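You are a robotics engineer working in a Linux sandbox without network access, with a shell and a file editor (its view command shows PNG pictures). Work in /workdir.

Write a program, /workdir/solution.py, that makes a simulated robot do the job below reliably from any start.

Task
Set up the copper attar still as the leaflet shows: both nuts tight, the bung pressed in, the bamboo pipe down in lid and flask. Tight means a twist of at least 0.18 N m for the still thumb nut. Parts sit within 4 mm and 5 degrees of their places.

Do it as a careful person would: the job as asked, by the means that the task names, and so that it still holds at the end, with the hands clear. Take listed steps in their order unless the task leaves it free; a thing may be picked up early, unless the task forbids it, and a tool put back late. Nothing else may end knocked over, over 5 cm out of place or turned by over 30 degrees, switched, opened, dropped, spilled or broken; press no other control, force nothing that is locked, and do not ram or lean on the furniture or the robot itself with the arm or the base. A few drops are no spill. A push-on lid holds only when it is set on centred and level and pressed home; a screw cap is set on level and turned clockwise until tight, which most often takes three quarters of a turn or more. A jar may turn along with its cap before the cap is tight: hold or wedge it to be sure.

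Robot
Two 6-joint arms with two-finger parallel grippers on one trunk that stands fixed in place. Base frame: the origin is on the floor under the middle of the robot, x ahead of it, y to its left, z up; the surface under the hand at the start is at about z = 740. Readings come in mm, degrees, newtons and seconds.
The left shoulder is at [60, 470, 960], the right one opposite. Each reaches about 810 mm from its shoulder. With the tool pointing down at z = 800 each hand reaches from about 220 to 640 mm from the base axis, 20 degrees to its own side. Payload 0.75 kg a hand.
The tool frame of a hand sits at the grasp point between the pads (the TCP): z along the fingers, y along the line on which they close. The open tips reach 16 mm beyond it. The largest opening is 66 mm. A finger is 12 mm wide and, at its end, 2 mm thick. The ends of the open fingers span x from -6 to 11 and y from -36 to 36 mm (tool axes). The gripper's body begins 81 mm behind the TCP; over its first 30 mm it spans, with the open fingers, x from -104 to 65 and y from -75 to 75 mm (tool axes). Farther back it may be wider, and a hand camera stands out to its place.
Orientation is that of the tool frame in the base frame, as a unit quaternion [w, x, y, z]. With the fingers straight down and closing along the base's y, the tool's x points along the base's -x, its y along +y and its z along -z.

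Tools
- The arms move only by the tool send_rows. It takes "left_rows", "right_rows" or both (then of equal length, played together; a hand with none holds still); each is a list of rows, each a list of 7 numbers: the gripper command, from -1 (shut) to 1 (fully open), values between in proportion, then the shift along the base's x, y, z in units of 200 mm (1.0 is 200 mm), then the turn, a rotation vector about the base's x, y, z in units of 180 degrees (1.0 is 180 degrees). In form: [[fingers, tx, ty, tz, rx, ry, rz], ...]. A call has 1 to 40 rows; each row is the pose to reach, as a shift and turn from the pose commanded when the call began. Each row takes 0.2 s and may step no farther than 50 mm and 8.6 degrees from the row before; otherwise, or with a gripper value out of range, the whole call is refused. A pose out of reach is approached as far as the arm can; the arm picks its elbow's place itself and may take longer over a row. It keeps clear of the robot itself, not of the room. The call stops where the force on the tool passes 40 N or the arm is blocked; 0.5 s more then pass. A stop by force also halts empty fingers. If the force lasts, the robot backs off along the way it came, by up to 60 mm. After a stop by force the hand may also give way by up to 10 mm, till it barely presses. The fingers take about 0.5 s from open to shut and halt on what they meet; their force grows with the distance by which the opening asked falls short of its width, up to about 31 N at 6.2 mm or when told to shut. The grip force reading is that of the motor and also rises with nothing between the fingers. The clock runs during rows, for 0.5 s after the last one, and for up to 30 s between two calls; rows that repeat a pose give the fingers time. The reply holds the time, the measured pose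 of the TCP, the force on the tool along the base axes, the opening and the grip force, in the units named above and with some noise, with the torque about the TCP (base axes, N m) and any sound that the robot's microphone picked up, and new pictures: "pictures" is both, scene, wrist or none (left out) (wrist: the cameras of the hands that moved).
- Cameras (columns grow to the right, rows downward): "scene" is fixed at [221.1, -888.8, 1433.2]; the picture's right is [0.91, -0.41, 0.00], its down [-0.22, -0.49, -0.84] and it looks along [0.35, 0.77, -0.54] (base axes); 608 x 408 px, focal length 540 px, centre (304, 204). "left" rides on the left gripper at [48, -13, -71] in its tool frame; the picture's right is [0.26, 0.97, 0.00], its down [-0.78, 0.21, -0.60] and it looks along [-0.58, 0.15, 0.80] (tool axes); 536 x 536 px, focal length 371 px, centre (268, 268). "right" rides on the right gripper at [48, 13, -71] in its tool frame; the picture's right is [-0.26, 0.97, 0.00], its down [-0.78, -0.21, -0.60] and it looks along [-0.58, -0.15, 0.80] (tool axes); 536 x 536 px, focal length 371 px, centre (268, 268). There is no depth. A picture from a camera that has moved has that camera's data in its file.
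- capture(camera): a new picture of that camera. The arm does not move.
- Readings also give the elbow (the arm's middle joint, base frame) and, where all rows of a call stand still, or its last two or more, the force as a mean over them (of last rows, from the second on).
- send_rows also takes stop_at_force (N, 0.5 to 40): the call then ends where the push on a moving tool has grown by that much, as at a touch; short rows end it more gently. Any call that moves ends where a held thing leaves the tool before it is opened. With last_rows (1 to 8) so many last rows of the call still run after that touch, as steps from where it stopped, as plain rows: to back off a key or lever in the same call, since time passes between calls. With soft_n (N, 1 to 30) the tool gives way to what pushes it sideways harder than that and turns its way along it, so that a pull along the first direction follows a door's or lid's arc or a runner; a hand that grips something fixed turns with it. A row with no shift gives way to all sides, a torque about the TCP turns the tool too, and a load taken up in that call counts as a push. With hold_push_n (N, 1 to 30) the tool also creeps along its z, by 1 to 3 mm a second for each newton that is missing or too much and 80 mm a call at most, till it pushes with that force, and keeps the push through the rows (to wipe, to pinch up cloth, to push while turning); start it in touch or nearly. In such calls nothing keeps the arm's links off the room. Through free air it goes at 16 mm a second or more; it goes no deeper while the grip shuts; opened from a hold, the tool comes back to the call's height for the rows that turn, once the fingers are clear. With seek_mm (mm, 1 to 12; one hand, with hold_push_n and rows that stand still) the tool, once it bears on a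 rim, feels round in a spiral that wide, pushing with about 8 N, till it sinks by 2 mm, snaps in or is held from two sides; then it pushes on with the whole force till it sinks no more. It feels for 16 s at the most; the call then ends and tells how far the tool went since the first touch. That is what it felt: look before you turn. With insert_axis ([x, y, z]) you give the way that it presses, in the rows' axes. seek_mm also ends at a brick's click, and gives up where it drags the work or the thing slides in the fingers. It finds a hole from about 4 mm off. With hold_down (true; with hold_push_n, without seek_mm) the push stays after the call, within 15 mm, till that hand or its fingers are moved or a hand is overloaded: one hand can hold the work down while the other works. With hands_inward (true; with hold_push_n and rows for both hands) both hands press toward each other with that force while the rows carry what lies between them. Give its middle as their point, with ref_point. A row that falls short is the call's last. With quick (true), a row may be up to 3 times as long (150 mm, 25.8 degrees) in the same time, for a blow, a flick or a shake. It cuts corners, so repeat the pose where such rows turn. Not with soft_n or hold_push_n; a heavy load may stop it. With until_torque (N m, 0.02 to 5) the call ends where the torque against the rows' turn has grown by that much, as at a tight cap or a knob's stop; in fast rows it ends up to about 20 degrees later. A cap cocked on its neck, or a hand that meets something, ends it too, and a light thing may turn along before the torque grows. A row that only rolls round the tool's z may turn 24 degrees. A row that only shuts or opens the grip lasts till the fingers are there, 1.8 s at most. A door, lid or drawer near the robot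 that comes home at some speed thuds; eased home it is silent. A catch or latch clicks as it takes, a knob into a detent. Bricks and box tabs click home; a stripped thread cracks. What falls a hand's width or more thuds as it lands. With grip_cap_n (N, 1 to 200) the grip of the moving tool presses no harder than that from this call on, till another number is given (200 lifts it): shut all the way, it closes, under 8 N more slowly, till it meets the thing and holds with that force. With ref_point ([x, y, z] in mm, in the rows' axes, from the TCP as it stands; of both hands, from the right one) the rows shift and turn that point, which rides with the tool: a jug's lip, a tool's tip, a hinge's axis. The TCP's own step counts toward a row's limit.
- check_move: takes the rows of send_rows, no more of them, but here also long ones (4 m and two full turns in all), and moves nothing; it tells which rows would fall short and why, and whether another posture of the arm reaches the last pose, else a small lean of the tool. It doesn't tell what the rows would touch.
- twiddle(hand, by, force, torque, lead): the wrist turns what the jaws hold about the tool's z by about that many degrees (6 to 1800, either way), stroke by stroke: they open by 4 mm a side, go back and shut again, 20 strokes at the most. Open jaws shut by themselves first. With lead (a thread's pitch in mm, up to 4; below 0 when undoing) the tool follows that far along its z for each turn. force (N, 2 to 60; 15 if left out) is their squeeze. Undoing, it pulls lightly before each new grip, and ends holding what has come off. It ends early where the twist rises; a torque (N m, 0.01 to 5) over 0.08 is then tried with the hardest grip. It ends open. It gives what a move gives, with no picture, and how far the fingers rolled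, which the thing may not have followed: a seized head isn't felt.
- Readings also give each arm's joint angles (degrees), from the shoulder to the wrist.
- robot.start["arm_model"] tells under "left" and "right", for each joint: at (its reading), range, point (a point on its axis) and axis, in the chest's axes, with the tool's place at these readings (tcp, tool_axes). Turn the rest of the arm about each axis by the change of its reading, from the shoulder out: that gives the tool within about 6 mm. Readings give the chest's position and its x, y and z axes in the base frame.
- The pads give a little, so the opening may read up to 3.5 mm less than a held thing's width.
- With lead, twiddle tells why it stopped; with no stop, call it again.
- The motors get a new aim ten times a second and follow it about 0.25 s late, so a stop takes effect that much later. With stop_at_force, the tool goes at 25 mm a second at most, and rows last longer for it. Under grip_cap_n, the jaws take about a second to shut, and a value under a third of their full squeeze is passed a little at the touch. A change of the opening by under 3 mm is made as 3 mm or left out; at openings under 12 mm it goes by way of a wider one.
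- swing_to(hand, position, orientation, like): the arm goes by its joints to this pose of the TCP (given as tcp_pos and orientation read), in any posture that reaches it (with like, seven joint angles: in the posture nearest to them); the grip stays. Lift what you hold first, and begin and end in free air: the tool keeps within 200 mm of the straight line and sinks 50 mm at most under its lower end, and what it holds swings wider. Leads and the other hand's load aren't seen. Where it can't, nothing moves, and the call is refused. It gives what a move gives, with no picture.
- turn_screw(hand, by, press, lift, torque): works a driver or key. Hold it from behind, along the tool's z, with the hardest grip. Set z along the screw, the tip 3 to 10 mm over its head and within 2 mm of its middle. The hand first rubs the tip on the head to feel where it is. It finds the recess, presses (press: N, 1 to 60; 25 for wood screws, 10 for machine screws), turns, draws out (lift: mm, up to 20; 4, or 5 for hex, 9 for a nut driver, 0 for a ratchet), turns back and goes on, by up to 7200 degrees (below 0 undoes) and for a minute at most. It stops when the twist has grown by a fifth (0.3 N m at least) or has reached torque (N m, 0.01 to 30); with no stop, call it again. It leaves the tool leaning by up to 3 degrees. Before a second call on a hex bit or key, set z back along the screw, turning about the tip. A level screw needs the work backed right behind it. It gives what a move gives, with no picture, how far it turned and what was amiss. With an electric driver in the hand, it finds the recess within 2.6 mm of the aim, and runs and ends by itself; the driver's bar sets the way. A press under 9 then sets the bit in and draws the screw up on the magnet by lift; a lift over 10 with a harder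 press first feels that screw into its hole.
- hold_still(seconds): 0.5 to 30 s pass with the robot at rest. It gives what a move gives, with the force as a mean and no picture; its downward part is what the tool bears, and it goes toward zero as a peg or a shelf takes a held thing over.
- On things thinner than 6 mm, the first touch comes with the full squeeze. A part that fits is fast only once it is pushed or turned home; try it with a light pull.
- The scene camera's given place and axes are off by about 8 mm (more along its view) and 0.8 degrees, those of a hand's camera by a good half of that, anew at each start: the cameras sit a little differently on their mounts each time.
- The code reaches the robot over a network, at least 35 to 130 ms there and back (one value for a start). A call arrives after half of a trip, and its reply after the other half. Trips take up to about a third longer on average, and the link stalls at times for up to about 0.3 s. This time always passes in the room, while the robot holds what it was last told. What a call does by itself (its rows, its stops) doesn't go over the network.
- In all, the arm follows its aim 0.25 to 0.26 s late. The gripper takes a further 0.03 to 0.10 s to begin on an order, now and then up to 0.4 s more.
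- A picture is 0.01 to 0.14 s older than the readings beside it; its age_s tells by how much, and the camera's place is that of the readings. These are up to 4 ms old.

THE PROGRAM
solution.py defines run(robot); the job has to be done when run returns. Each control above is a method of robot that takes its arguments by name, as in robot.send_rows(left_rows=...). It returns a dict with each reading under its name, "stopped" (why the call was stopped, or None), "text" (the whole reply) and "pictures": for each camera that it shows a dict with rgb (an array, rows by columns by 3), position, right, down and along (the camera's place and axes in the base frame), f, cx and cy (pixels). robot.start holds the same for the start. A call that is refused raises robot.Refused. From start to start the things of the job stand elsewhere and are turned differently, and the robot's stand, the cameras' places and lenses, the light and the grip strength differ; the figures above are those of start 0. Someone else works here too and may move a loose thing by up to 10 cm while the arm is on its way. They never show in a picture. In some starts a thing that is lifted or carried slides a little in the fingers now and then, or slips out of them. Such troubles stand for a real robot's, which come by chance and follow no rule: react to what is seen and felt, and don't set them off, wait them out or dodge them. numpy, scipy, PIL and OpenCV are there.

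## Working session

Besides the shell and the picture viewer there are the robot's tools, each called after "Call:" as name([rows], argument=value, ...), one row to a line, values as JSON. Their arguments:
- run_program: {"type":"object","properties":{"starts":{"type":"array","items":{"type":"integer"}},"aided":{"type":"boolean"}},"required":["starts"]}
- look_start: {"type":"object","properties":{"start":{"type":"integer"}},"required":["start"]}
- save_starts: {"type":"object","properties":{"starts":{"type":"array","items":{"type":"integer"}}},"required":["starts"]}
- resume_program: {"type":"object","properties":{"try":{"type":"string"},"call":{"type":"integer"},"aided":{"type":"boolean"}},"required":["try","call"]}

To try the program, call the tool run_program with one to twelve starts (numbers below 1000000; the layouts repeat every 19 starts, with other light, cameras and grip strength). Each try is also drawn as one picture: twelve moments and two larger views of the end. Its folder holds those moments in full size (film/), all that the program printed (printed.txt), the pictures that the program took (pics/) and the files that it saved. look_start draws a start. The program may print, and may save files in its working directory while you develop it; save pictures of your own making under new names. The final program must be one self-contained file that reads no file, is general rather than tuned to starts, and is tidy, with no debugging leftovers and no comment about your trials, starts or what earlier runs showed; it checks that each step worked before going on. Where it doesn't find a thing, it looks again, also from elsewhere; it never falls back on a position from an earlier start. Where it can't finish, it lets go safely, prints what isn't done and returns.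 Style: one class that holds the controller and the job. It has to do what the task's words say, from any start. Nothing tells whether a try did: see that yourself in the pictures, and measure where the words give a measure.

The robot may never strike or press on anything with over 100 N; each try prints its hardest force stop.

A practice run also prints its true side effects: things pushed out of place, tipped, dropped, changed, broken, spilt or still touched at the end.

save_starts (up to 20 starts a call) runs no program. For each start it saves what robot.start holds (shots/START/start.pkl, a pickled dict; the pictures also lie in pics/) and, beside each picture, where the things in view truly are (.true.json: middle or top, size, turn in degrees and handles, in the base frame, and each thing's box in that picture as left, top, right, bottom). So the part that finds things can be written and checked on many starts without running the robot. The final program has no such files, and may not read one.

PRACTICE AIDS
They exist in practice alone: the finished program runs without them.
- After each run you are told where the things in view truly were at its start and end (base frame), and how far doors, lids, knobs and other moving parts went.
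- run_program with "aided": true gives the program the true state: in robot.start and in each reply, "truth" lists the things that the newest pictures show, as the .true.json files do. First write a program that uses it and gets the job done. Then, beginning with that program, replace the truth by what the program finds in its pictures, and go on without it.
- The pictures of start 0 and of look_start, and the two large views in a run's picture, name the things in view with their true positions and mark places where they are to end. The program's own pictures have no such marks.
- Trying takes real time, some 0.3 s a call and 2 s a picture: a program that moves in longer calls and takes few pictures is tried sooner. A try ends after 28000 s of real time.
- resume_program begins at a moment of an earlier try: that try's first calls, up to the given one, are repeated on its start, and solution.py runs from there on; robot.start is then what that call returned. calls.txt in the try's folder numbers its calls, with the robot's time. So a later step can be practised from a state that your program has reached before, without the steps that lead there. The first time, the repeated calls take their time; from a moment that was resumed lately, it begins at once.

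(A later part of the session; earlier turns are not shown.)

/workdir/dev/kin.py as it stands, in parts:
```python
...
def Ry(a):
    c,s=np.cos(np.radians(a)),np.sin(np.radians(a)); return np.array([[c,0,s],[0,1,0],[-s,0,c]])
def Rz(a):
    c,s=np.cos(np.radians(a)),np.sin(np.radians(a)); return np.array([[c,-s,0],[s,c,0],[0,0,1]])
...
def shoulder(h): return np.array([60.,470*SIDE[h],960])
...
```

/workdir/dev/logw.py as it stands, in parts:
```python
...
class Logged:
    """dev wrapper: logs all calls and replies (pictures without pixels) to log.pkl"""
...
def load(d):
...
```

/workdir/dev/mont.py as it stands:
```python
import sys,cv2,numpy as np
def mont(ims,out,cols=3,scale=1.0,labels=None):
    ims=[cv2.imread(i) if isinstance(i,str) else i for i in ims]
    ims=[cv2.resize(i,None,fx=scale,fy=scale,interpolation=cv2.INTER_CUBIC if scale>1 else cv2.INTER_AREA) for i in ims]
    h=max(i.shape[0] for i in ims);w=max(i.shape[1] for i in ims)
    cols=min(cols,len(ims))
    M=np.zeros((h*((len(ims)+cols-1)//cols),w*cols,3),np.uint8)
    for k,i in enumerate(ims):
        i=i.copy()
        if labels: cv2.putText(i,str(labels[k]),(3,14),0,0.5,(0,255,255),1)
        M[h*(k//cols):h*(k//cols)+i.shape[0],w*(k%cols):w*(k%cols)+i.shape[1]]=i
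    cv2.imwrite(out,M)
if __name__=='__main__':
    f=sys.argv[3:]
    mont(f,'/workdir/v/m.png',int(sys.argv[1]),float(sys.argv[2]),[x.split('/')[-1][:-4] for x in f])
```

View /workdir/v/m.png

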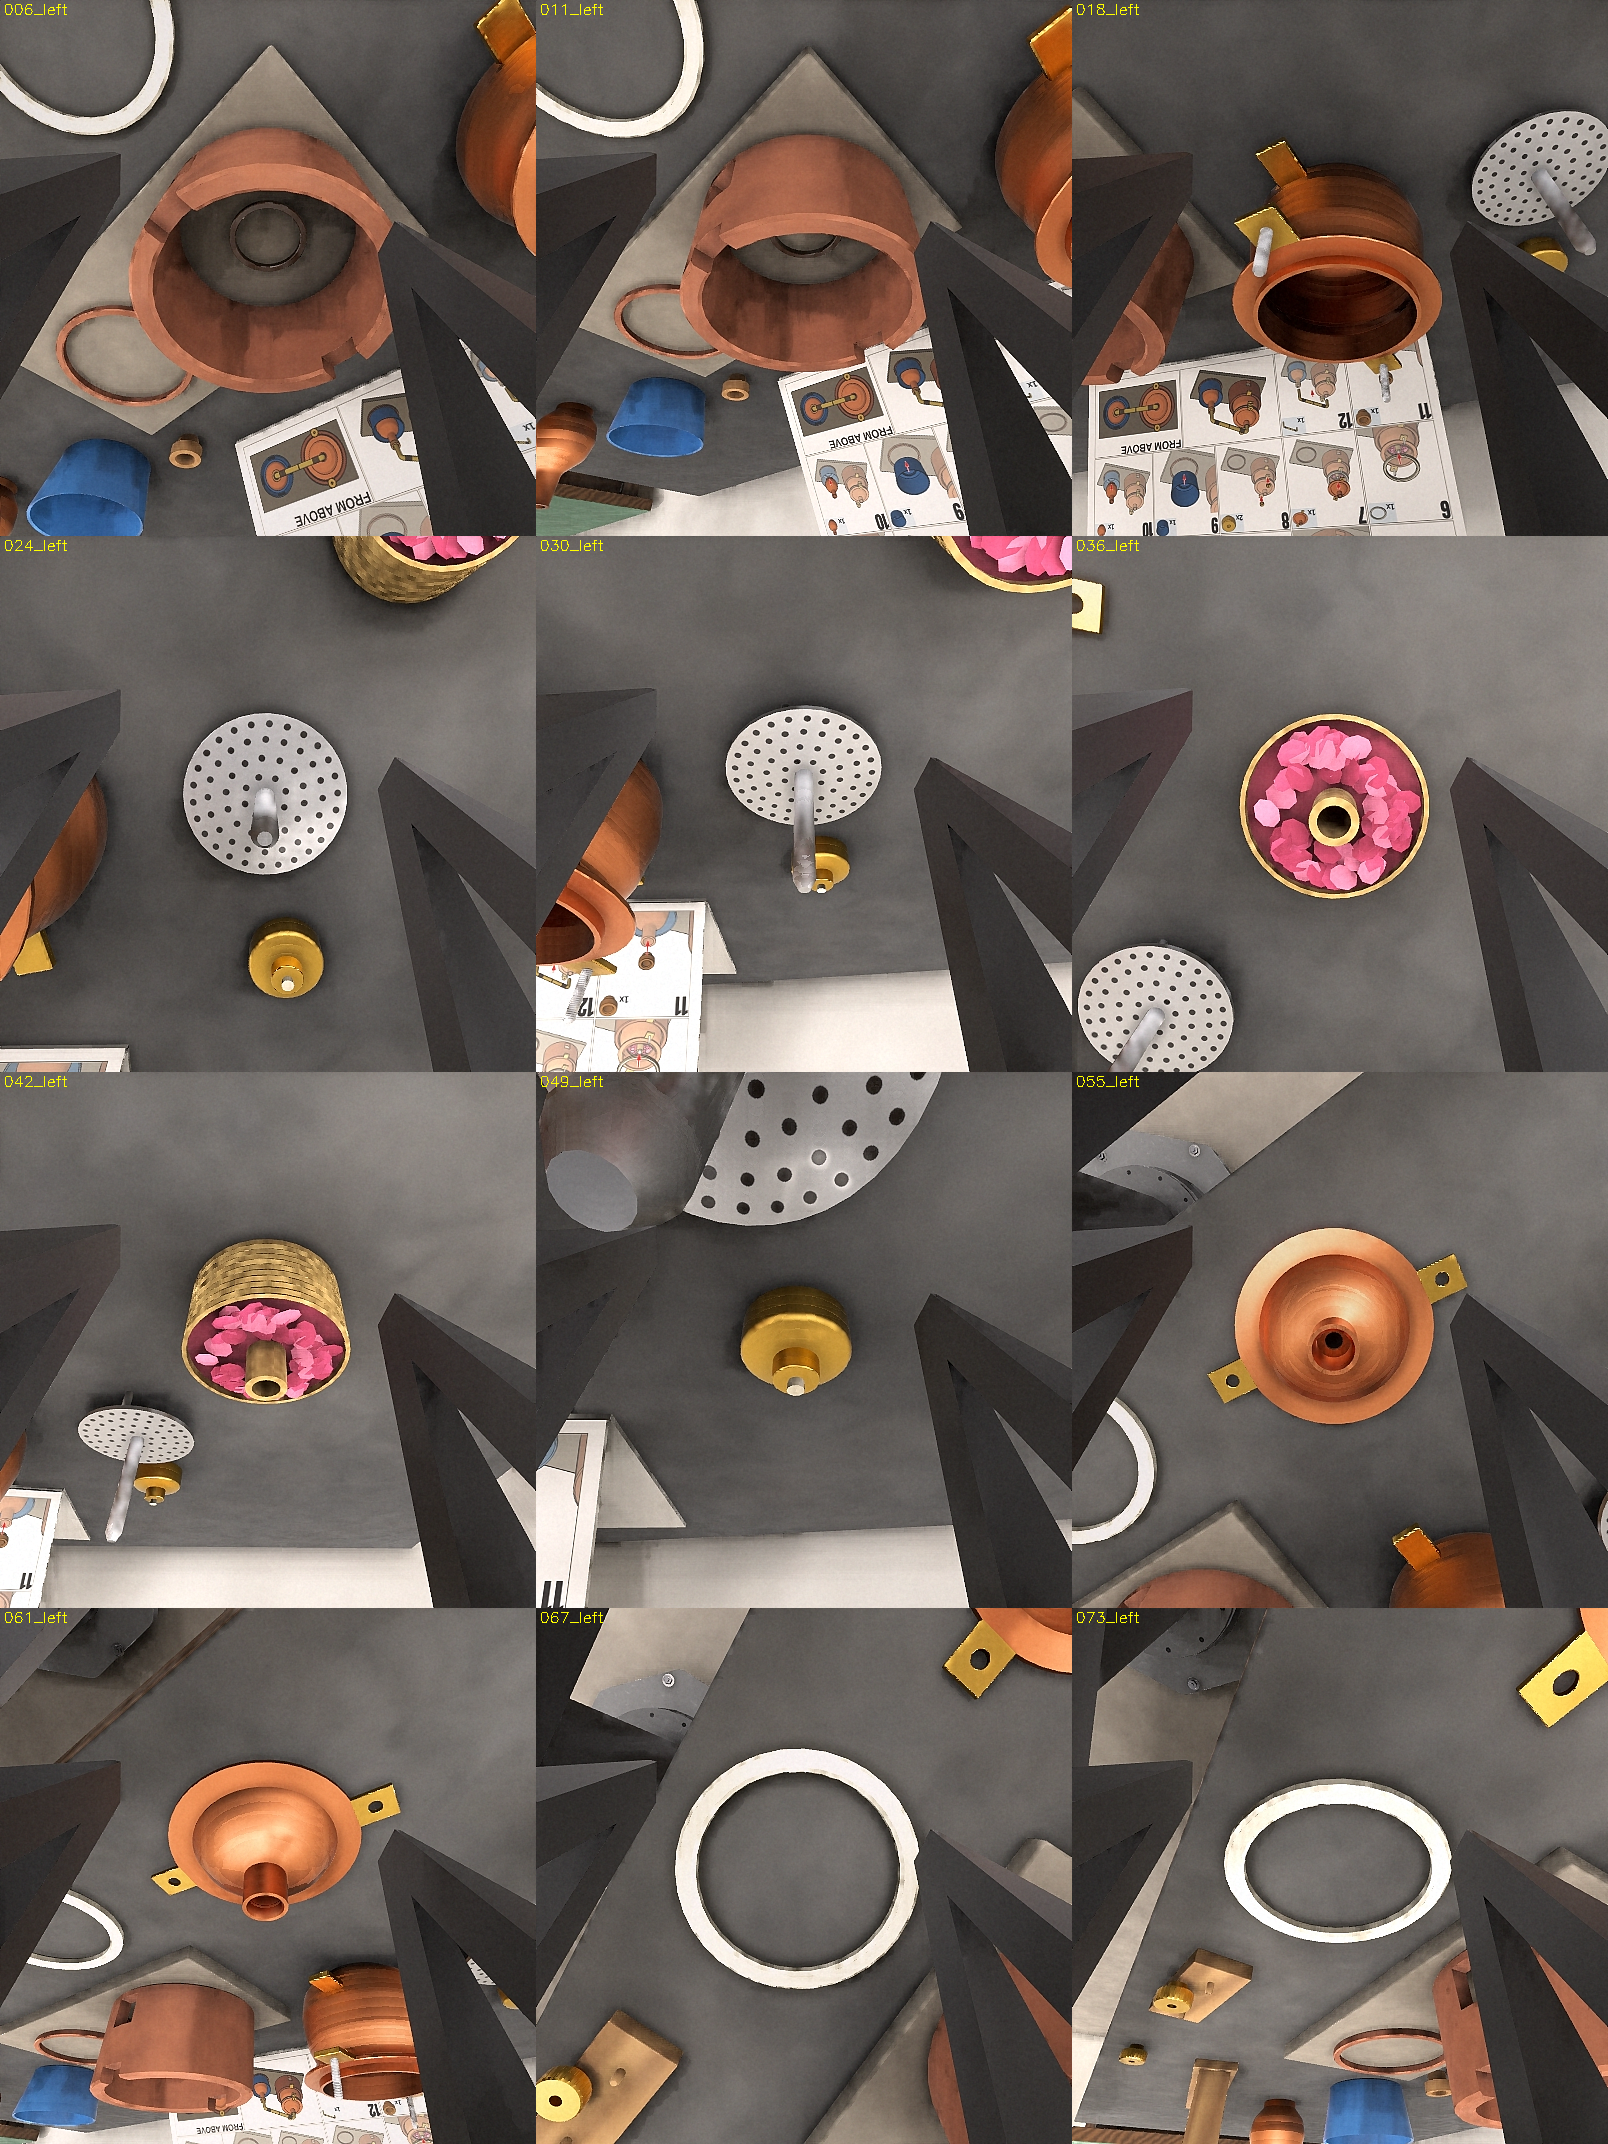

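```bash
cd /workdir; python3 dev/mont.py 3 1 $(ls runs/005_start6/pics/*right.png | tail -n +2)
```

```text
(no output)
```

View /workdir/v/m.png

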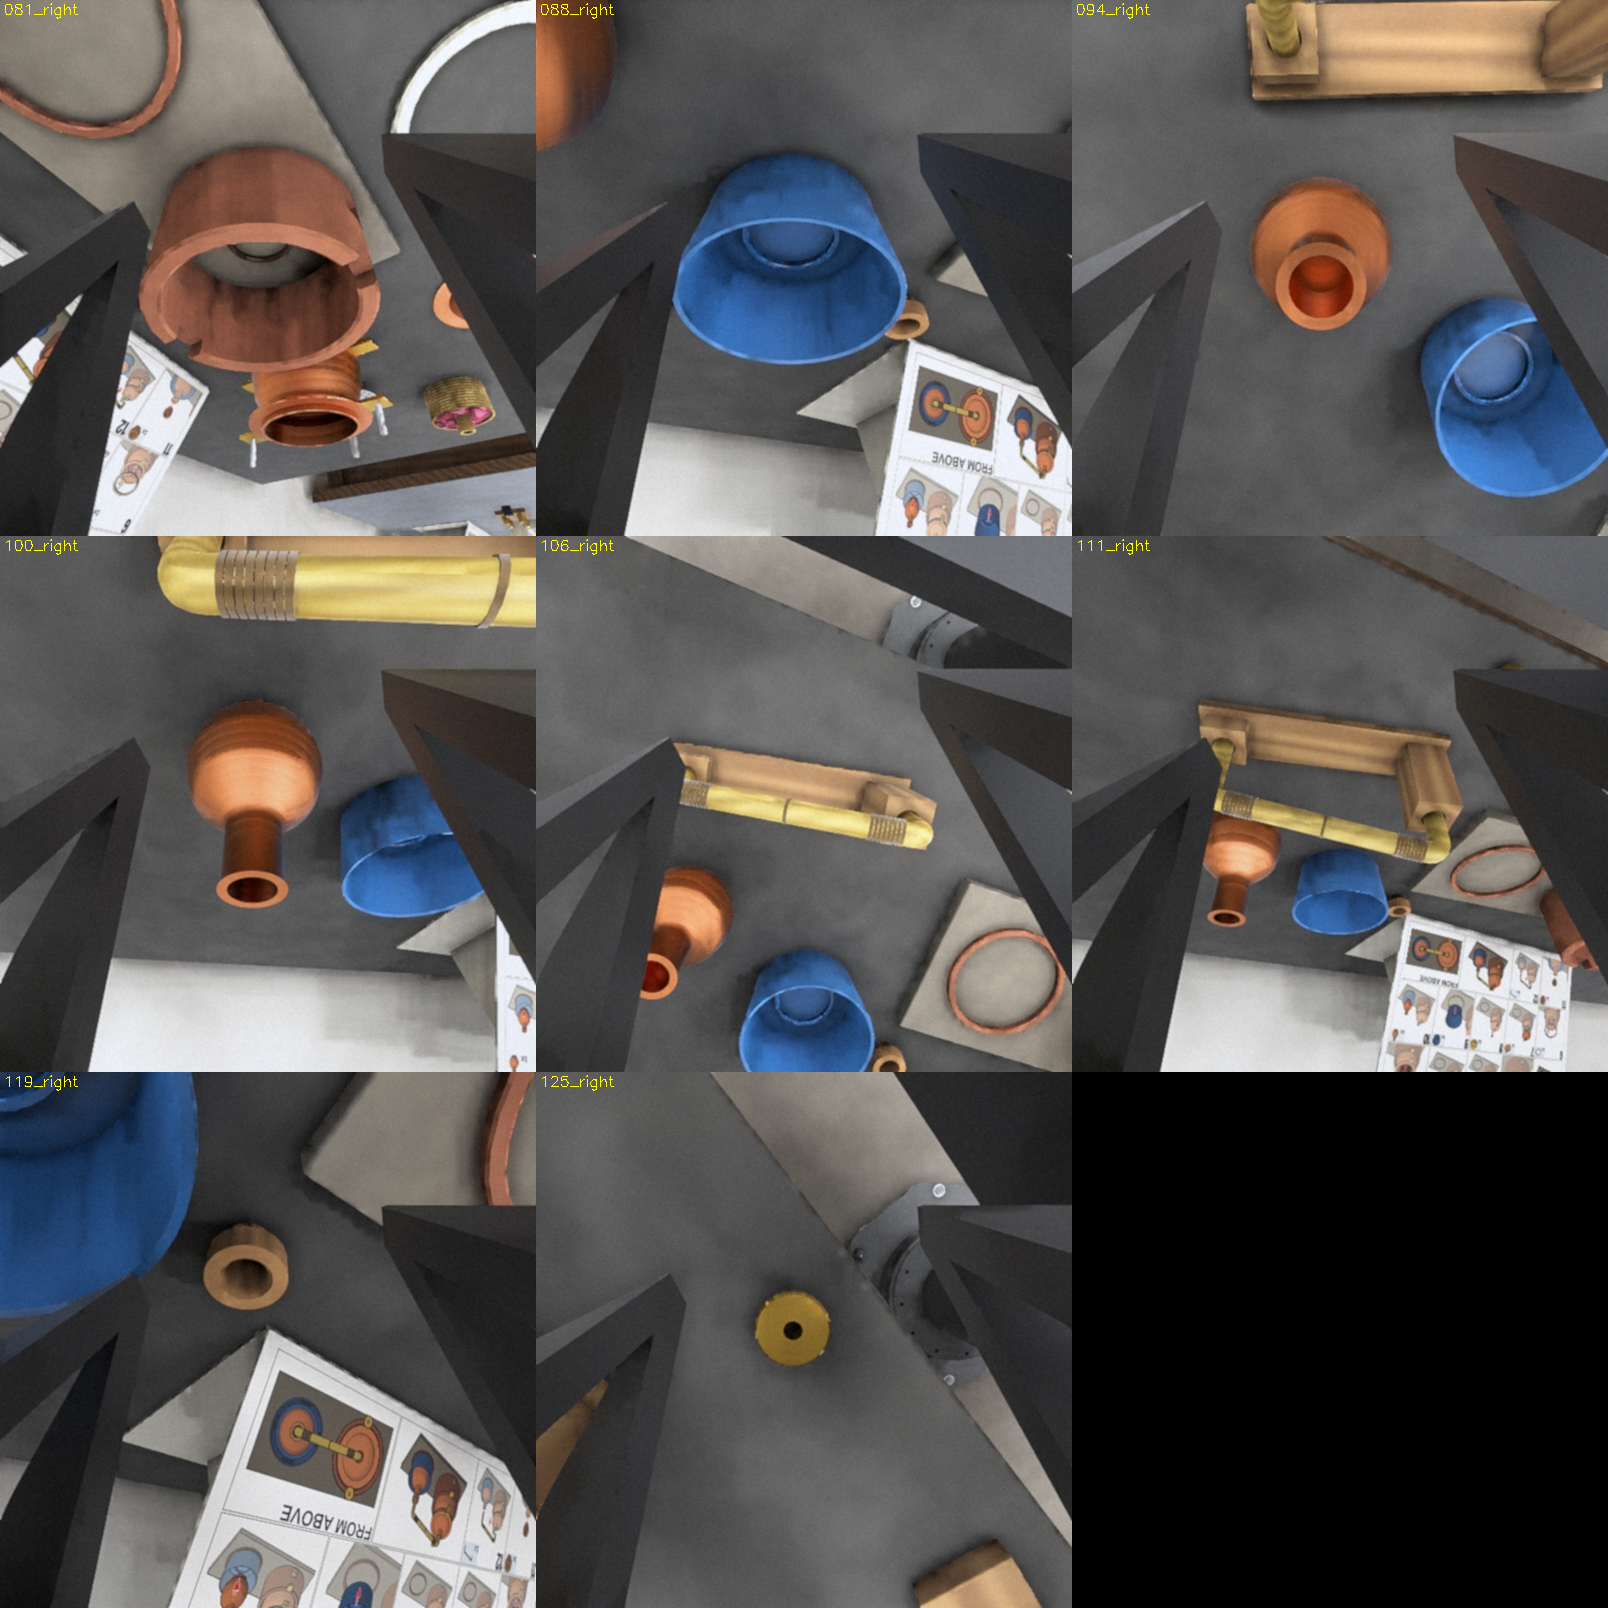

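```bash
cd /workdir/dev; cat > geo.py <<'EOF'
import numpy as np, cv2
from types import SimpleNamespace as NS
from scipy.spatial.transform import Rotation as Rot
from kin import *
def pose(R=None,p=(0,0,0)):
    T=np.eye(4)
    if R is not None: T[:3,:3]=R
    T[:3,3]=p; return T
def inv(T): return pose(T[:3,:3].T,-T[:3,:3].T@T[:3,3])
def app(T,P): return np.asarray(P,float)@T[:3,:3].T+T[:3,3]
def rotv(v): return cv2.Rodrigues(np.asarray(v,float))[0]
def logr(R): return Rot.from_matrix(R).as_rotvec()
def unit(v): return v/np.maximum(np.linalg.norm(v,axis=-1,keepdims=True),1e-9)
def lathe(prof,at=(0,0,0),R=None,step=2.5,n=None):
    """profile runs counter-clockwise in (r,z): outwards along the bottom, up the outside"""
    return NS(prof=np.array(prof,float),T=pose(R,at),step=step)
def shape(lathes,boxes=(),cuts=(),ref=None):
    """sample counts are taken from ref (same topology) if given"""
    P,Tn,N1,N2,sharp,ids=[],[],[],[],[],[]; counts=[]; it=iter(ref.counts) if ref else None
    def cnt(n):
        n=next(it) if it else int(n); counts.append(n); return n
    def add(p,t,n1,n2,sh):
        k=len(p); P.append(p);Tn.append(np.broadcast_to(t,(k,3)));N1.append(np.broadcast_to(n1,(k,3)));N2.append(np.broadcast_to(n2,(k,3)));sharp.append(np.full(k,sh));ids.append(np.full(k,len(ids)))
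    for L in lathes:
        a=L.prof;b=np.roll(a,-1,0);d=unit(b-a);nrm=np.c_[d[:,1],-d[:,0]]
        keep=(a[:,0]>0)|(b[:,0]>0)
        L.a,L.b,L.n=a[keep],b[keep],nrm[keep]
        for i,(r,z) in enumerate(a):
            if r<=0: continue
            n=cnt(max(16,2*np.pi*r/L.step)); th=(np.arange(n)+.5)*2*np.pi/n
            e=np.c_[np.cos(th),np.sin(th),0*th];up=np.array([0,0,1.]);R=L.T[:3,:3]
            add(app(L.T,e*r+up*z),np.cross(up,e)@R.T,(e*nrm[i-1,0]+up*nrm[i-1,1])@R.T,(e*nrm[i,0]+up*nrm[i,1])@R.T,nrm[i]@nrm[i-1]<0.65)
        S=[]
        for p,q,n in zip(L.a,L.b,L.n):
            k=cnt(max(1,np.linalg.norm(q-p)/L.step) if abs(n[0])>.05 else 0)
            S+=[np.r_[p+(q-p)*(j+.5)/k,n,unit(q-p)] for j in range(k)]
        L.side=np.array(S)
    for sgn,bs in ((1,boxes),(-1,cuts)):
      for B in bs:
        B=np.array(B,float).reshape(3,2);I=np.eye(3)
        for ax in range(3):
            u,v=(ax+1)%3,(ax+2)%3
            ln=B[ax,1]-B[ax,0]; n=cnt(max(1,ln/(2 if ln<60 else 5)))
            for i in (0,1):
                for j in (0,1):
                    p=np.zeros((n,3));p[:,ax]=B[ax,0]+ln*(np.arange(n)+.5)/n;p[:,u]=B[u,i];p[:,v]=B[v,j]
                    if sgn<0 and ax==0 and j==1: continue
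                    add(p,I[ax],I[u]*(2*i-1)*sgn,I[v]*(2*j-1)*sgn,True)
    s=NS(lathes=lathes,boxes=[np.array(b,float).reshape(3,2) for b in boxes],cuts=[np.array(b,float).reshape(3,2) for b in cuts],counts=counts)
    s.P,s.Tn,s.N1,s.N2,s.sharp,s.ids=map(np.concatenate,(P,Tn,N1,N2,sharp,ids))
    s.lo,s.hi=s.P.min(0),s.P.max(0); s.mid=(s.lo+s.hi)/2; s.rad=np.linalg.norm(s.P-s.mid,axis=1).max()
    return s
def in_cut(s,X,grow=2):
    m=np.zeros(X.shape[:-1],bool)
    for B in s.cuts: m|=((X>B[:,0]+[.05,-grow,.05])&(X<B[:,1]+[-.05,grow,grow])).all(-1)
    return m
def first_hit(s,P,d,tmin=0.4):
    """distance from P along unit d to the shape's first surface"""
    best=np.full(len(d),np.inf); P=np.broadcast_to(P,d.shape)
    c=s.mid-P; al=(c*d).sum(1); near=np.flatnonzero(((c*c).sum(1)-al*al<s.rad**2)&(al>-s.rad))
    if not len(near): return best
    P,d=P[near],d[near]; out=best[near]
    with np.errstate(all='ignore'):
        for L in s.lathes:
            o=(P-L.T[:3,3])@L.T[:3,:3];e=d@L.T[:3,:3]
            ee=(e[:,:2]**2).sum(1);oe=(o[:,:2]*e[:,:2]).sum(1);oo=(o[:,:2]**2).sum(1)
            for (r0,z0),(r1,z1) in zip(L.a,L.b):
                if abs(z1-z0)<1e-6:
                    t=(z0-o[:,2])/e[:,2];rr=oo+2*t*oe+t*t*ee
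                    cand=[(t,(rr-r0*r0)*(rr-r1*r1)<0)]
                else:
                    k=(r1-r0)/(z1-z0);m=r0+k*(o[:,2]-z0);n=k*e[:,2]
                    A,Bq,C=ee-n*n,oe-m*n,oo-m*m;sq=np.sqrt(Bq*Bq-A*C);cand=[]
                    for t in ((-Bq-sq)/A,(-Bq+sq)/A):
                        z=o[:,2]+t*e[:,2];cand.append((t,(z-z0)*(z-z1)<0))
                for t,ok in cand:
                    ok&=(t>tmin)&(t<out)
                    if s.cuts and ok.any(): ok[ok]=~in_cut(s,P[ok]+d[ok]*t[ok,None])
                    out[ok]=t[ok]
        for B in s.boxes:
            t0,t1=(B[:,0]-P)/d,(B[:,1]-P)/d
            a,b=np.minimum(t0,t1).max(1),np.maximum(t0,t1).min(1)
            a=np.maximum(a,tmin); ok=(b>a)&(a<out); out[ok]=a[ok]
    best[near]=out
    return best
def outline(s,eye):
    """all candidate points, tangents, valid flag, contour flag"""
    v=eye-s.P; f1=(s.N1*v).sum(1)>0; f2=(s.N2*v).sum(1)>0
    P,T,ok,con=[s.P],[s.Tn],[((f1!=f2)|(s.sharp&f1))&~in_cut(s,s.P)],[f1!=f2]
    for L in s.lathes:
        R=L.T[:3,:3];c=(eye-L.T[:3,3])@R;r,z,nr,nz,dr,dz=L.side.T
        cs=(r+nz*(z-c[2])/nr)/max(np.hypot(c[0],c[1]),1e-6)
        for sg in (1,-1):
            th=np.arctan2(c[1],c[0])+sg*np.arccos(np.clip(cs,-1,1));co,si=np.cos(th),np.sin(th)
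            P.append(app(L.T,np.c_[r*co,r*si,z]));T.append(np.c_[dr*co,dr*si,dz]@R.T);ok.append((abs(cs)<.97)&(nr>0));con.append(np.ones(len(r),bool))
    return tuple(map(np.concatenate,(P,T,ok,con)))
def campose(c): 
    U,_,V=np.linalg.svd(np.c_[c['right'],c['down'],c['along']]); return pose(U@V,c['position'])
def proj(K,X): return X[...,:2]/np.maximum(X[...,2:],1)*K[0]+K[1:]
def Kof(c): return np.array([c['f'],c['cx']-.5,c['cy']-.5])
def visible(things,name,C,K,size,mask=None):
    """things: name->(shape,T world); returns indices of visible outline points"""
    s,T=things[name]; eye=app(inv(T),C[:3,3]); P,Tn,ok,con=outline(s,eye)
    X=app(inv(C)@T,P);uv=proj(K,X)
    ok&=(X[:,2]>20)&(uv>3).all(1)&(uv[:,0]<size[1]-4)&(uv[:,1]<size[0]-4)
    i=np.flatnonzero(ok)
    if mask is not None: i=i[~mask[uv[i,1].astype(int),uv[i,0].astype(int)]]
    for n,(s2,T2) in things.items():
        if not len(i): break
        Q=app(inv(T2)@T,P[i]);v=app(inv(T2),C[:3,3])-Q;ln=np.linalg.norm(v,axis=1)
        i=i[first_hit(s2,Q,v/ln[:,None])>ln]
    return i,P[i],Tn[i],con[i]
def normals(K,X,Tn):
    t=unit(proj(K,X+Tn*.1)-proj(K,X)); return np.c_[-t[:,1],t[:,0]]
def prep(rgb):
    return cv2.GaussianBlur(np.sqrt(rgb.astype(np.float32))*16,(0,0),0.7)
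def profiles(img,uv,n,L):
    s=np.arange(-L-1,L+1.01,.5,dtype=np.float32);t=np.c_[n[:,1],-n[:,0]];v=0
    for o in (-1.5,0,1.5):
        g=(uv[:,None]+n[:,None]*s[None,:,None]+t[:,None]*o).astype(np.float32)
        v=v+cv2.remap(img,g[...,0],g[...,1],cv2.INTER_LINEAR,borderMode=cv2.BORDER_REPLICATE)/3
    return s[1:-1],np.linalg.norm(v[:,2:]-v[:,:-2],axis=2)
def match(img,uv,n,L,thr=5):
    s,g=profiles(img,uv,n,L)
    pk=(g[:,1:-1]>=g[:,:-2])&(g[:,1:-1]>g[:,2:])&(g[:,1:-1]>thr)
    sc=np.where(pk,np.minimum(g[:,1:-1],40)**.7*np.exp(-.5*(s[1:-1]/(L*.55))**2),0)
    j=sc.argmax(1)+1;k=np.arange(len(j));a,b,c=g[k,j-1],g[k,j],g[k,j+1]
    off=s[j]+.25*(a-c)/np.minimum(a-2*b+c,-1e-6)
    ok=sc.max(1)>0
    return np.where(ok,off,0),np.where(ok,b,0)
EOF
cat > models0.py <<'EOF'
from geo import *
DIM=dict(
 stove=dict(x0=-85,x1=93,ro=74,ri=63,pz=10,nw=11,nd=10,bi=24,bo=27,bh=4,ti=53,to=58,th=6),
 burner=dict(h=18,nr=8,nh=28,wr=3,c=2),
 pot=dict(rb=58,r0=48,z1=12,z2=58,z3=80,rn=48,ri=45,f0=86,f1=89,rc=48,ct=95,sx=74,sr=3,ew=10,e0=85,e1=89,lw=9,lx=78,l0=44,l1=48),
 sieve=dict(z0=14,z1=16,sr=5,zt=85,rt=2.5),
 basket=dict(rb=38,h=42,ri=38,to=9.5,ti=6.5,pz=33),
 ring=dict(ri=50),
 lid=dict(z0=0,z1=3,rd=48,r2=40,z2=14,r3=25,z3=24,zs=29,so=12,si=10,hx=74,aw=11.5,al=86,bw=10,bl=85,ah=4.5,bh=4,e0=0,e1=3,cy=0),
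 tub=dict(rb=50,ri=57.5,fz=3,si=28,so=31,sh=8),
 flask=dict(r0=26,r1=38,z1=15,z2=35,r3=38,z3=58,z4=82,rn=16,lr=19,lz=121,ri=13.5),
 bung=dict(r0=12.5,r1=13.5,z1=12,ri=10),
 nut=dict(ri=3.2),
 pipe=dict(hx=89,za=109,zb=85,fa=55,r=8),
 rack=dict(h=8,pw=17,hb=30),
 pegs=dict(h=10,px=28,pr=2.5))
def tube(ri,ro,z0,z1,**k): return lathe([(ri,z0),(ro,z0),(ro,z1),(ri,z1)],**k)
def build(n,dim=None,ref=None):
    d=NS(**(dim or DIM[n]));S=lambda *a,**k: shape(*a,ref=ref,**k)
    if n=='stove': return S([tube(d.ri,d.ro,d.pz,95,at=(d.x0,0,0)),tube(d.bi,d.bo,d.pz,d.pz+d.bh,at=(d.x0,0,0)),tube(d.ti,d.to,d.pz,d.pz+d.th,at=(d.x1,0,0))],[(-170,170,-85,85,0,d.pz)],[(d.x0-d.nw,d.x0+d.nw,d.ri-1,d.ro-1,95-d.nd,95),(d.x0-d.nw,d.x0+d.nw,1-d.ro,1-d.ri,95-d.nd,95)])
    if n=='burner': return S([lathe([(0,0),(22,0),(22,d.h-d.c),(22-d.c,d.h),(d.nr,d.h),(d.nr,d.nh),(d.wr,d.nh),(d.wr,34),(0,34)],step=1.5)])
    if n=='pot': return S([lathe([(0,0),(d.r0,0),(d.rb,d.z1),(d.rb,d.z2),(d.rn,d.z3),(d.rn,d.f0),(62,d.f0),(62,d.f1),(d.rc,d.f1),(d.rc,d.ct),(d.ri,d.ct),(d.ri,d.z3),(d.rb-2,d.z2),(d.rb-2,d.z1),(d.r0-2,2),(0,2)])]+[tube(0,d.sr,d.e1,121,at=(0,s*d.sx,0),step=1.5) for s in(1,-1)],[(-d.ew,d.ew,61,84,d.e0,d.e1),(-d.ew,d.ew,-84,-61,d.e0,d.e1),(-d.lw,d.lw,57,d.lx,d.l0,d.l1),(-d.lw,d.lw,-d.lx,-57,d.l0,d.l1)])
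    if n=='sieve': return S([lathe([(0,d.z0),(42,d.z0),(42,d.z1),(d.sr,d.z1),(d.sr,d.zt),(d.rt,91),(0,91)],step=2)])
    if n=='basket': return S([lathe([(d.ti,0),(d.rb,0),(40,d.h),(d.ri,d.h),(d.ri-.3,d.pz),(d.to,d.pz),(d.to,60),(d.ti,60)],step=2)])
    if n=='ring': return S([tube(d.ri,61,0,8)])
    if n=='lid': return S([lathe([(d.si,d.z0),(62,d.z0),(62,d.z1),(d.rd,d.z1),(d.r2,d.z2),(d.r3,d.z3),(d.so,d.zs),(d.so,52),(d.si,52)],at=(0,d.cy,0)),tube(d.ah,d.ah+.01,d.e1-.01,d.e1+.01,at=(0,d.cy+d.hx,0),step=1.5),tube(d.bh,d.bh+.01,d.e1-.01,d.e1+.01,at=(0,d.cy-d.hx,0),step=1.5)],[(-d.aw,d.aw,d.cy+61,d.cy+d.al,d.e0,d.e1),(-d.bw,d.bw,d.cy-d.bl,d.cy-61,d.e0,d.e1)])
    if n=='tub': return S([lathe([(0,0),(d.rb,0),(60,64),(d.ri,64),(d.rb-2.5,d.fz),(d.so,d.fz),(d.so,d.sh),(d.si,d.sh),(d.si,d.fz),(0,d.fz)])])
    if n=='flask': return S([lathe([(0,0),(d.r0,0),(d.r1,d.z1),(42,d.z2),(d.r3,d.z3),(d.rn,d.z4),(d.rn,d.lz),(d.lr,d.lz),(d.lr,125),(d.ri,125),(d.ri,d.z4),(0,d.z4)],step=2)])
    if n=='bung': return S([lathe([(d.ri,0),(d.r0,0),(d.r1,d.z1),(17,d.z1),(17,24),(d.ri,24)],step=1.5)])
    if n=='nut': return S([tube(d.ri,13,0,16,step=1.2)])
    if n=='pipe':
        a=np.degrees(np.arctan2(2*d.hx,d.zb-d.za));ln=np.hypot(2*d.hx,d.zb-d.za)
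        return S([tube(0,d.r,d.fa,d.za,at=(-d.hx,0,0)),tube(0,d.r,0,d.zb,at=(d.hx,0,0)),tube(0,d.r,0,ln,at=(-d.hx,0,d.za),R=Ry(a))])
    if n=='rack': return S([],[(-110,110,-25,25,0,d.h),(-89-d.pw,-89+d.pw,-d.pw,d.pw,d.h,84),(89-d.pw,89+d.pw,-d.pw,d.pw,d.h,d.hb)])
    if n=='pegs': return S([tube(0,d.pr,d.h,20,at=(s*d.px,0,0)) for s in (1,-1)],[(-50,50,-22,22,0,d.h)])
NAMES={'clay stove':'stove','spirit burner':'burner','still pot':'pot','steam sieve':'sieve','petal basket':'basket','sealing ring':'ring','still lid':'lid','cooling tub':'tub','receiver flask':'flask','bamboo pipe':'pipe','still thumb nut':'nut','cork bung':'bung','nut holder':'pegs','pipe holder':'rack'}
def truth(start):
    import json
    out={}
    for c in ('scene','left','right'):
        for t in json.load(open(f'/workdir/shots/{start%19}/pics/000_{c}.true.json'))['things']:
            if t['name'] not in NAMES: continue
            n=NAMES[t['name']];T=pose(Rz(t['yaw']),[*t['centre'][:2],t['foot_top_z'][0]])
            if n=='nut' and 'nut' in out and np.abs(out['nut']-T).max()>2: n='nut2'
            out[n]=T
    return out
def kind(n): return n.rstrip('2')
def overlay(rgb,things,C,K,sc=2,mask=None):
    im=cv2.resize(rgb[...,::-1],None,fx=sc,fy=sc,interpolation=cv2.INTER_CUBIC)
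    for n,(s,T) in things.items():
        i,P,_,con=visible(things,n,C,K,rgb.shape,mask)
        for (u,v),c in zip((proj(K,app(inv(C)@T,P))+.5)*sc-.5,con): cv2.circle(im,(int(round(u*8)),int(round(v*8))),6,(0,255,0) if c else (255,255,0),-1,cv2.LINE_AA,3)
    return im
EOF
cat > t1.py <<'EOF'
from models0 import *
from logw import load
from mont import mont
L=load(5);tr=truth(6)
things={n:(build(kind(n)),T) for n,T in tr.items()}
ims=[]
for k,name,kw,r in L:
    if name=='capture':
        c=r['pictures'][kw['camera']]
        ims.append(overlay(c['rgb'],things,campose(c),Kof(c),1))
mont([ims[i] for i in (0,2,6,9,12,17)],'../v/m.png',3)
EOF
time python3 t1.py
```

```text
real	0m1.152s
user	0m1.141s
sys	0m0.118s
```

View /workdir/v/m.png

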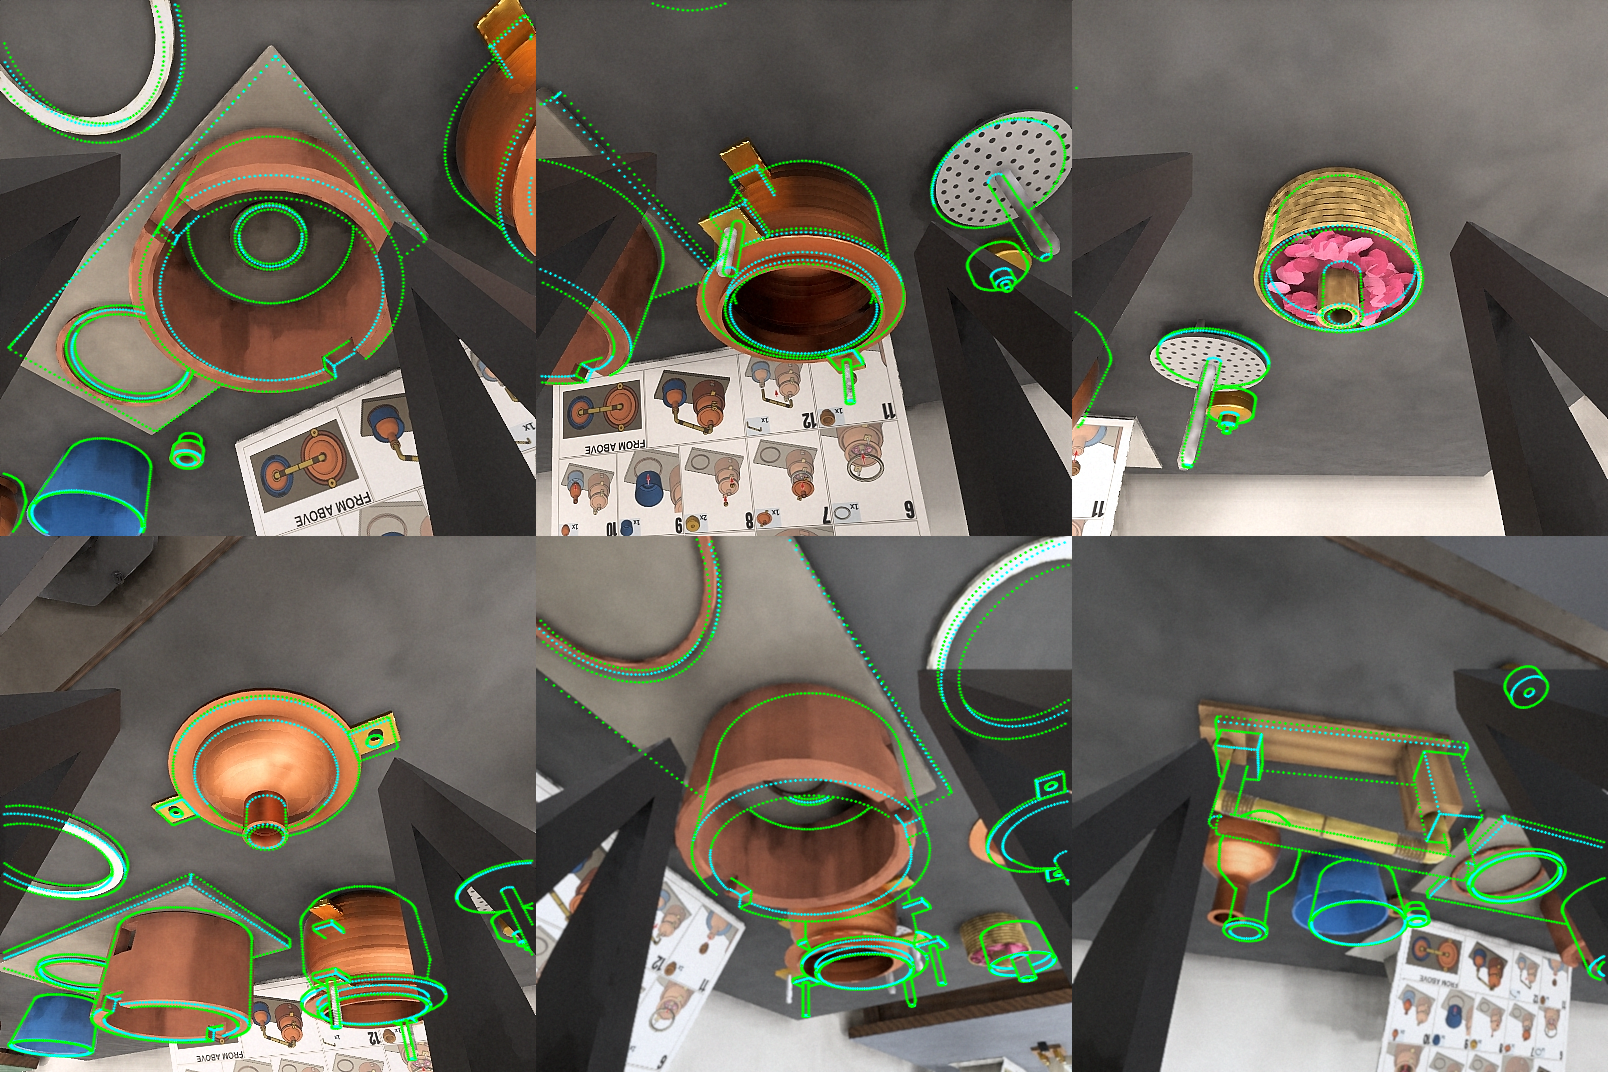

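```bash
cd /workdir; cat > dev/mv.py <<'EOF'
from geo import *
from logw import Logged
class Mover:
    def __init__(s,robot,init=True):
        s.robot=Logged(robot); s.cmd={}; s.g={'left':1.,'right':1.}; s.r=robot.start
        for h in SIDE:
            p=np.array(robot.start[h+'_tcp_pos']);R=Rq(robot.start[h+'_orientation'])
            if init:
                p=np.array([300.,400*SIDE[h],1050]);R=D
                s.r=s.robot.swing_to(hand=h,position=p.tolist(),orientation=qR(R))
            s.cmd[h]=pose(R,p)
    def read(s,h): return pose(Rq(s.r[h+'_orientation']),s.r[h+'_tcp_pos'])
    def go(s,h,T,g=None,v=30,w=6,hold=1,**kw):
        if g is not None: s.g[h]=g
        A=s.cmd[h];dp=T[:3,3]-A[:3,3];rv=logr(T[:3,:3]@A[:3,:3].T)
        n=int(max(1,np.ceil(np.linalg.norm(dp)/v),np.ceil(np.degrees(np.linalg.norm(rv))/w)))
        rows=[[s.g[h],*(dp*f/200).tolist(),*(rv*f/np.pi).tolist()] for f in list(np.arange(1,n+1)/n)+[1]*hold]
        s.r=s.robot.send_rows(**{h+'_rows':rows},**kw); s.cmd[h]=T.copy()
        if s.r['stopped']: print('stopped',s.r['stopped'])
        return s.r
    def pic(s,h): return s.robot.capture(camera=h)['pictures'][h]
EOF
cat > solution.py <<'EOF'
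import sys; sys.path.insert(0,'/workdir/dev')
from mv import *
def run(robot):
    m=Mover(robot); rng=np.random.default_rng(int(robot.start['left_tcp_pos'][0]*10))
    for h in SIDE:
        s=SIDE[h]
        T=pose(Ry(-70)@D,[560,470*s,1050])
        for g in (1,0.3,-0.4,-1):
            m.go(h,T,g=g,hold=4); m.pic(h)
        m.g[h]=1.
        n=0
        while n<22:
            az=-s*(-5+55*n/21+rng.uniform(-5,5)); r=rng.uniform(220,660); z=rng.uniform(905,1020); t=rng.uniform(-20,30); yaw=rng.uniform(-70,70)
            p=shoulder(h)+Rz(az)@[r,0,0];p[2]=z
            R=Rz(az)@Ry(-t)@Rz(yaw)@D
            q,d=ik(h,p,R)
            if d>598 or q[4]>120 or p[0]>570 or (r>500 and t>15 and n<12): continue
            m.go(h,pose(R,p),hold=2); m.pic(h); n+=1
        m.go(h,pose(D,[300,400*s,1050]))
    m.go('right',pose(D,[350,-130,1000]))
    m.go('left',pose(Rz(-60)@Ry(-50)@Rz(-15)@D,[240,80,1080])); m.pic('left')
    m.go('right',pose(Rz(100)@D,[350,-130,1000])); m.pic('left')
    m.go('right',pose(Rz(30)@D,[350,-130,1000])); m.pic('left')
EOF
```

```text
(no output)
```

Call:
run_program(starts=[0,14,10,3])

```text
start 0: the program ran to its end; ended at 194 s after 115 calls; force stops 0; side effects: none; picture: runs/006_start0/film.png
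truly, at the start (base frame, mm): clay stove middle [548.0, 5.0, 787.0], turned -93.0 degrees; spirit burner middle [315.0, 437.0, 757.0], turned -21.0 degrees; still pot middle [592.0, 264.0, 800.0], turned -90.0 degrees; steam sieve middle [640.0, 437.0, 785.0], turned 104.0 degrees; petal basket middle [467.0, 431.0, 770.0], turned -102.0 degrees; sealing ring middle [360.0, 85.0, 744.0], turned -90.0 degrees; still lid middle [355.0, 260.0, 766.0], turned -5.0 degrees; cooling tub middle [542.0, -304.0, 772.0], turned -97.0 degrees; receiver flask middle [711.0, -442.0, 802.0], turned -157.0 degrees; bamboo pipe middle [424.0, -362.0, 811.0], turned -87.0 degrees; still thumb nut middle [387.0, -152.0, 748.0], turned 92.0 degrees; still thumb nut middle [366.0, -94.0, 748.0], turned 32.0 degrees; cork bung middle [392.0, -216.0, 752.0], turned -98.0 degrees; nut holder middle [342.0, -46.0, 750.0], turned -105.0 degrees; pipe holder middle [424.0, -362.0, 782.0], turned -87.0 degrees
truly, at the end (base frame, mm): clay stove middle [548.0, 5.0, 787.0], turned -93.0 degrees; spirit burner middle [315.0, 437.0, 757.0], turned -21.0 degrees; still pot middle [592.0, 264.0, 800.0], turned -90.0 degrees; steam sieve middle [640.0, 437.0, 785.0], turned 104.0 degrees; petal basket middle [467.0, 431.0, 770.0], turned -102.0 degrees; sealing ring middle [360.0, 85.0, 744.0], turned -90.0 degrees; still lid middle [355.0, 260.0, 766.0], turned -5.0 degrees; cooling tub middle [542.0, -304.0, 772.0], turned -97.0 degrees; receiver flask middle [711.0, -442.0, 802.0], turned -157.0 degrees; bamboo pipe middle [424.0, -362.0, 811.0], turned -87.0 degrees; still thumb nut middle [387.0, -152.0, 748.0], turned 92.0 degrees; still thumb nut middle [366.0, -94.0, 748.0], turned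 32.0 degrees; cork bung middle [392.0, -216.0, 752.0], turned -98.0 degrees; nut holder middle [342.0, -46.0, 750.0], turned -105.0 degrees; pipe holder middle [424.0, -362.0, 782.0], turned -87.0 degrees

start 14: the program ran to its end; ended at 178 s after 115 calls; force stops 0; side effects: none; picture: runs/006_start14/film.png
truly, at the start (base frame, mm): clay stove middle [519.0, -2.0, 787.0], turned -84.0 degrees; spirit burner middle [437.0, 390.0, 757.0], turned -165.0 degrees; still pot middle [512.0, 269.0, 800.0], turned -92.0 degrees; steam sieve middle [693.0, 389.0, 785.0], turned 67.0 degrees; petal basket middle [486.0, 493.0, 770.0], turned -123.0 degrees; sealing ring middle [324.0, 79.0, 744.0], turned -75.0 degrees; still lid middle [322.0, 261.0, 766.0], turned -2.0 degrees; cooling tub middle [562.0, -273.0, 772.0], turned -73.0 degrees; receiver flask middle [582.0, -446.0, 802.0], turned -112.0 degrees; bamboo pipe middle [332.0, -376.0, 811.0], turned -69.0 degrees; still thumb nut middle [286.0, -225.0, 748.0], turned -180.0 degrees; still thumb nut middle [326.0, 108.0, 748.0], turned -141.0 degrees; cork bung middle [309.0, -160.0, 752.0], turned -42.0 degrees; nut holder middle [310.0, -65.0, 750.0], turned -90.0 degrees; pipe holder middle [332.0, -376.0, 782.0], turned -69.0 degrees
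truly, at the end (base frame, mm): clay stove middle [519.0, -2.0, 787.0], turned -84.0 degrees; spirit burner middle [437.0, 390.0, 757.0], turned -165.0 degrees; still pot middle [512.0, 269.0, 800.0], turned -92.0 degrees; steam sieve middle [693.0, 389.0, 785.0], turned 67.0 degrees; petal basket middle [486.0, 493.0, 770.0], turned -123.0 degrees; sealing ring middle [324.0, 79.0, 744.0], turned -75.0 degrees; still lid middle [322.0, 261.0, 766.0], turned -2.0 degrees; cooling tub middle [562.0, -273.0, 772.0], turned -73.0 degrees; receiver flask middle [582.0, -446.0, 802.0], turned -112.0 degrees; bamboo pipe middle [332.0, -376.0, 811.0], turned -69.0 degrees; still thumb nut middle [286.0, -225.0, 748.0], turned -180.0 degrees; still thumb nut middle [326.0, 108.0, 748.0], turned -141.0 degrees; cork bung middle [309.0, -160.0, 752.0], turned -42.0 degrees; nut holder middle [310.0, -65.0, 750.0], turned -90.0 degrees; pipe holder middle [332.0, -376.0, 782.0], turned -69.0 degrees

start 10: the program ran to its end; ended at 170 s after 115 calls; force stops 0; side effects: none; picture: runs/006_start10/film.png
truly, at the start (base frame, mm): clay stove middle [541.0, -49.0, 787.0], turned -91.0 degrees; spirit burner middle [594.0, 366.0, 757.0], turned 119.0 degrees; still pot middle [560.0, 211.0, 800.0], turned -93.0 degrees; steam sieve middle [719.0, 361.0, 785.0], turned -67.0 degrees; petal basket middle [473.0, 422.0, 770.0], turned 105.0 degrees; sealing ring middle [357.0, -17.0, 744.0], turned -81.0 degrees; still lid middle [364.0, 243.0, 766.0], turned -5.0 degrees; cooling tub middle [642.0, -403.0, 772.0], turned -65.0 degrees; receiver flask middle [576.0, -588.0, 802.0], turned -89.0 degrees; bamboo pipe middle [363.0, -364.0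, 811.0], turned -77.0 degrees; still thumb nut middle [357.0, -30.0, 748.0], turned -143.0 degrees; still thumb nut middle [375.0, -159.0, 760.0], turned -138.0 degrees; cork bung middle [465.0, -270.0, 752.0], turned -5.0 degrees; nut holder middle [381.0, -165.0, 750.0], turned -119.0 degrees; pipe holder middle [363.0, -364.0, 782.0], turned -77.0 degrees
truly, at the end (base frame, mm): clay stove middle [541.0, -49.0, 787.0], turned -91.0 degrees; spirit burner middle [594.0, 366.0, 757.0], turned 119.0 degrees; still pot middle [560.0, 211.0, 800.0], turned -93.0 degrees; steam sieve middle [719.0, 361.0, 785.0], turned -67.0 degrees; petal basket middle [473.0, 422.0, 770.0], turned 105.0 degrees; sealing ring middle [357.0, -17.0, 744.0], turned -81.0 degrees; still lid middle [364.0, 243.0, 766.0], turned -5.0 degrees; cooling tub middle [642.0, -403.0, 772.0], turned -65.0 degrees; receiver flask middle [576.0, -588.0, 802.0], turned -89.0 degrees; bamboo pipe middle [363.0, -364.0, 811.0], turned -77.0 degrees; still thumb nut middle [357.0, -30.0, 748.0], turned -143.0 degrees; still thumb nut middle [375.0, -159.0, 760.0], turned -138.0 degrees; cork bung middle [465.0, -270.0, 752.0], turned -5.0 degrees; nut holder middle [381.0, -165.0, 750.0], turned -119.0 degrees; pipe holder middle [363.0, -364.0, 782.0], turned -77.0 degrees

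start 3: the program ran to its end; ended at 179 s after 115 calls; force stops 0; side effects: none; picture: runs/006_start3/film.png
truly, at the start (base frame, mm): clay stove middle [533.0, 29.0, 787.0], turned -88.0 degrees; spirit burner middle [324.0, 503.0, 757.0], turned 42.0 degrees; still pot middle [571.0, 319.0, 800.0], turned -95.0 degrees; steam sieve middle [755.0, 395.0, 785.0], turned -26.0 degrees; petal basket middle [555.0, 525.0, 770.0], turned -125.0 degrees; sealing ring middle [360.0, 135.0, 744.0], turned -90.0 degrees; still lid middle [375.0, 318.0, 766.0], turned 0.0 degrees; cooling tub middle [616.0, -246.0, 772.0], turned 88.0 degrees; receiver flask middle [693.0, -409.0, 802.0], turned -168.0 degrees; bamboo pipe middle [468.0, -329.0, 811.0], turned -112.0 degrees; still thumb nut middle [378.0, 207.0, 753.0], turned 167.0 degrees; still thumb nut middle [397.0, -135.0, 748.0], turned -1.0 degrees; cork bung middle [315.0, -217.0, 752.0], turned -93.0 degrees; nut holder middle [360.0, -15.0, 750.0], turned -90.0 degrees; pipe holder middle [468.0, -329.0, 782.0], turned -112.0 degrees
truly, at the end (base frame, mm): clay stove middle [533.0, 29.0, 787.0], turned -88.0 degrees; spirit burner middle [324.0, 503.0, 757.0], turned 42.0 degrees; still pot middle [571.0, 319.0, 800.0], turned -95.0 degrees; steam sieve middle [755.0, 395.0, 785.0], turned -26.0 degrees; petal basket middle [555.0, 525.0, 770.0], turned -125.0 degrees; sealing ring middle [360.0, 135.0, 744.0], turned -90.0 degrees; still lid middle [375.0, 318.0, 766.0], turned 0.0 degrees; cooling tub middle [616.0, -246.0, 772.0], turned 88.0 degrees; receiver flask middle [693.0, -409.0, 802.0], turned -168.0 degrees; bamboo pipe middle [468.0, -329.0, 811.0],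 turned -112.0 degrees; still thumb nut middle [378.0, 207.0, 753.0], turned 167.0 degrees; still thumb nut middle [397.0, -135.0, 748.0], turned -1.0 degrees; cork bung middle [315.0, -217.0, 752.0], turned -93.0 degrees; nut holder middle [360.0, -15.0, 750.0], turned -90.0 degrees; pipe holder middle [468.0, -329.0, 782.0], turned -112.0 degrees
```

```bash
cd /workdir; df -h . | tail -1; python3 dev/mont.py 4 0.8 $(ls runs/006_start0/pics/*left.png | sed -n 2,5p) $(ls runs/006_start0/pics/*left.png | tail -3) $(ls runs/006_start0/pics/*right.png | sed -n 4p)
```

```text
/dev/vda        252G  1.7G   80G   2% /
```

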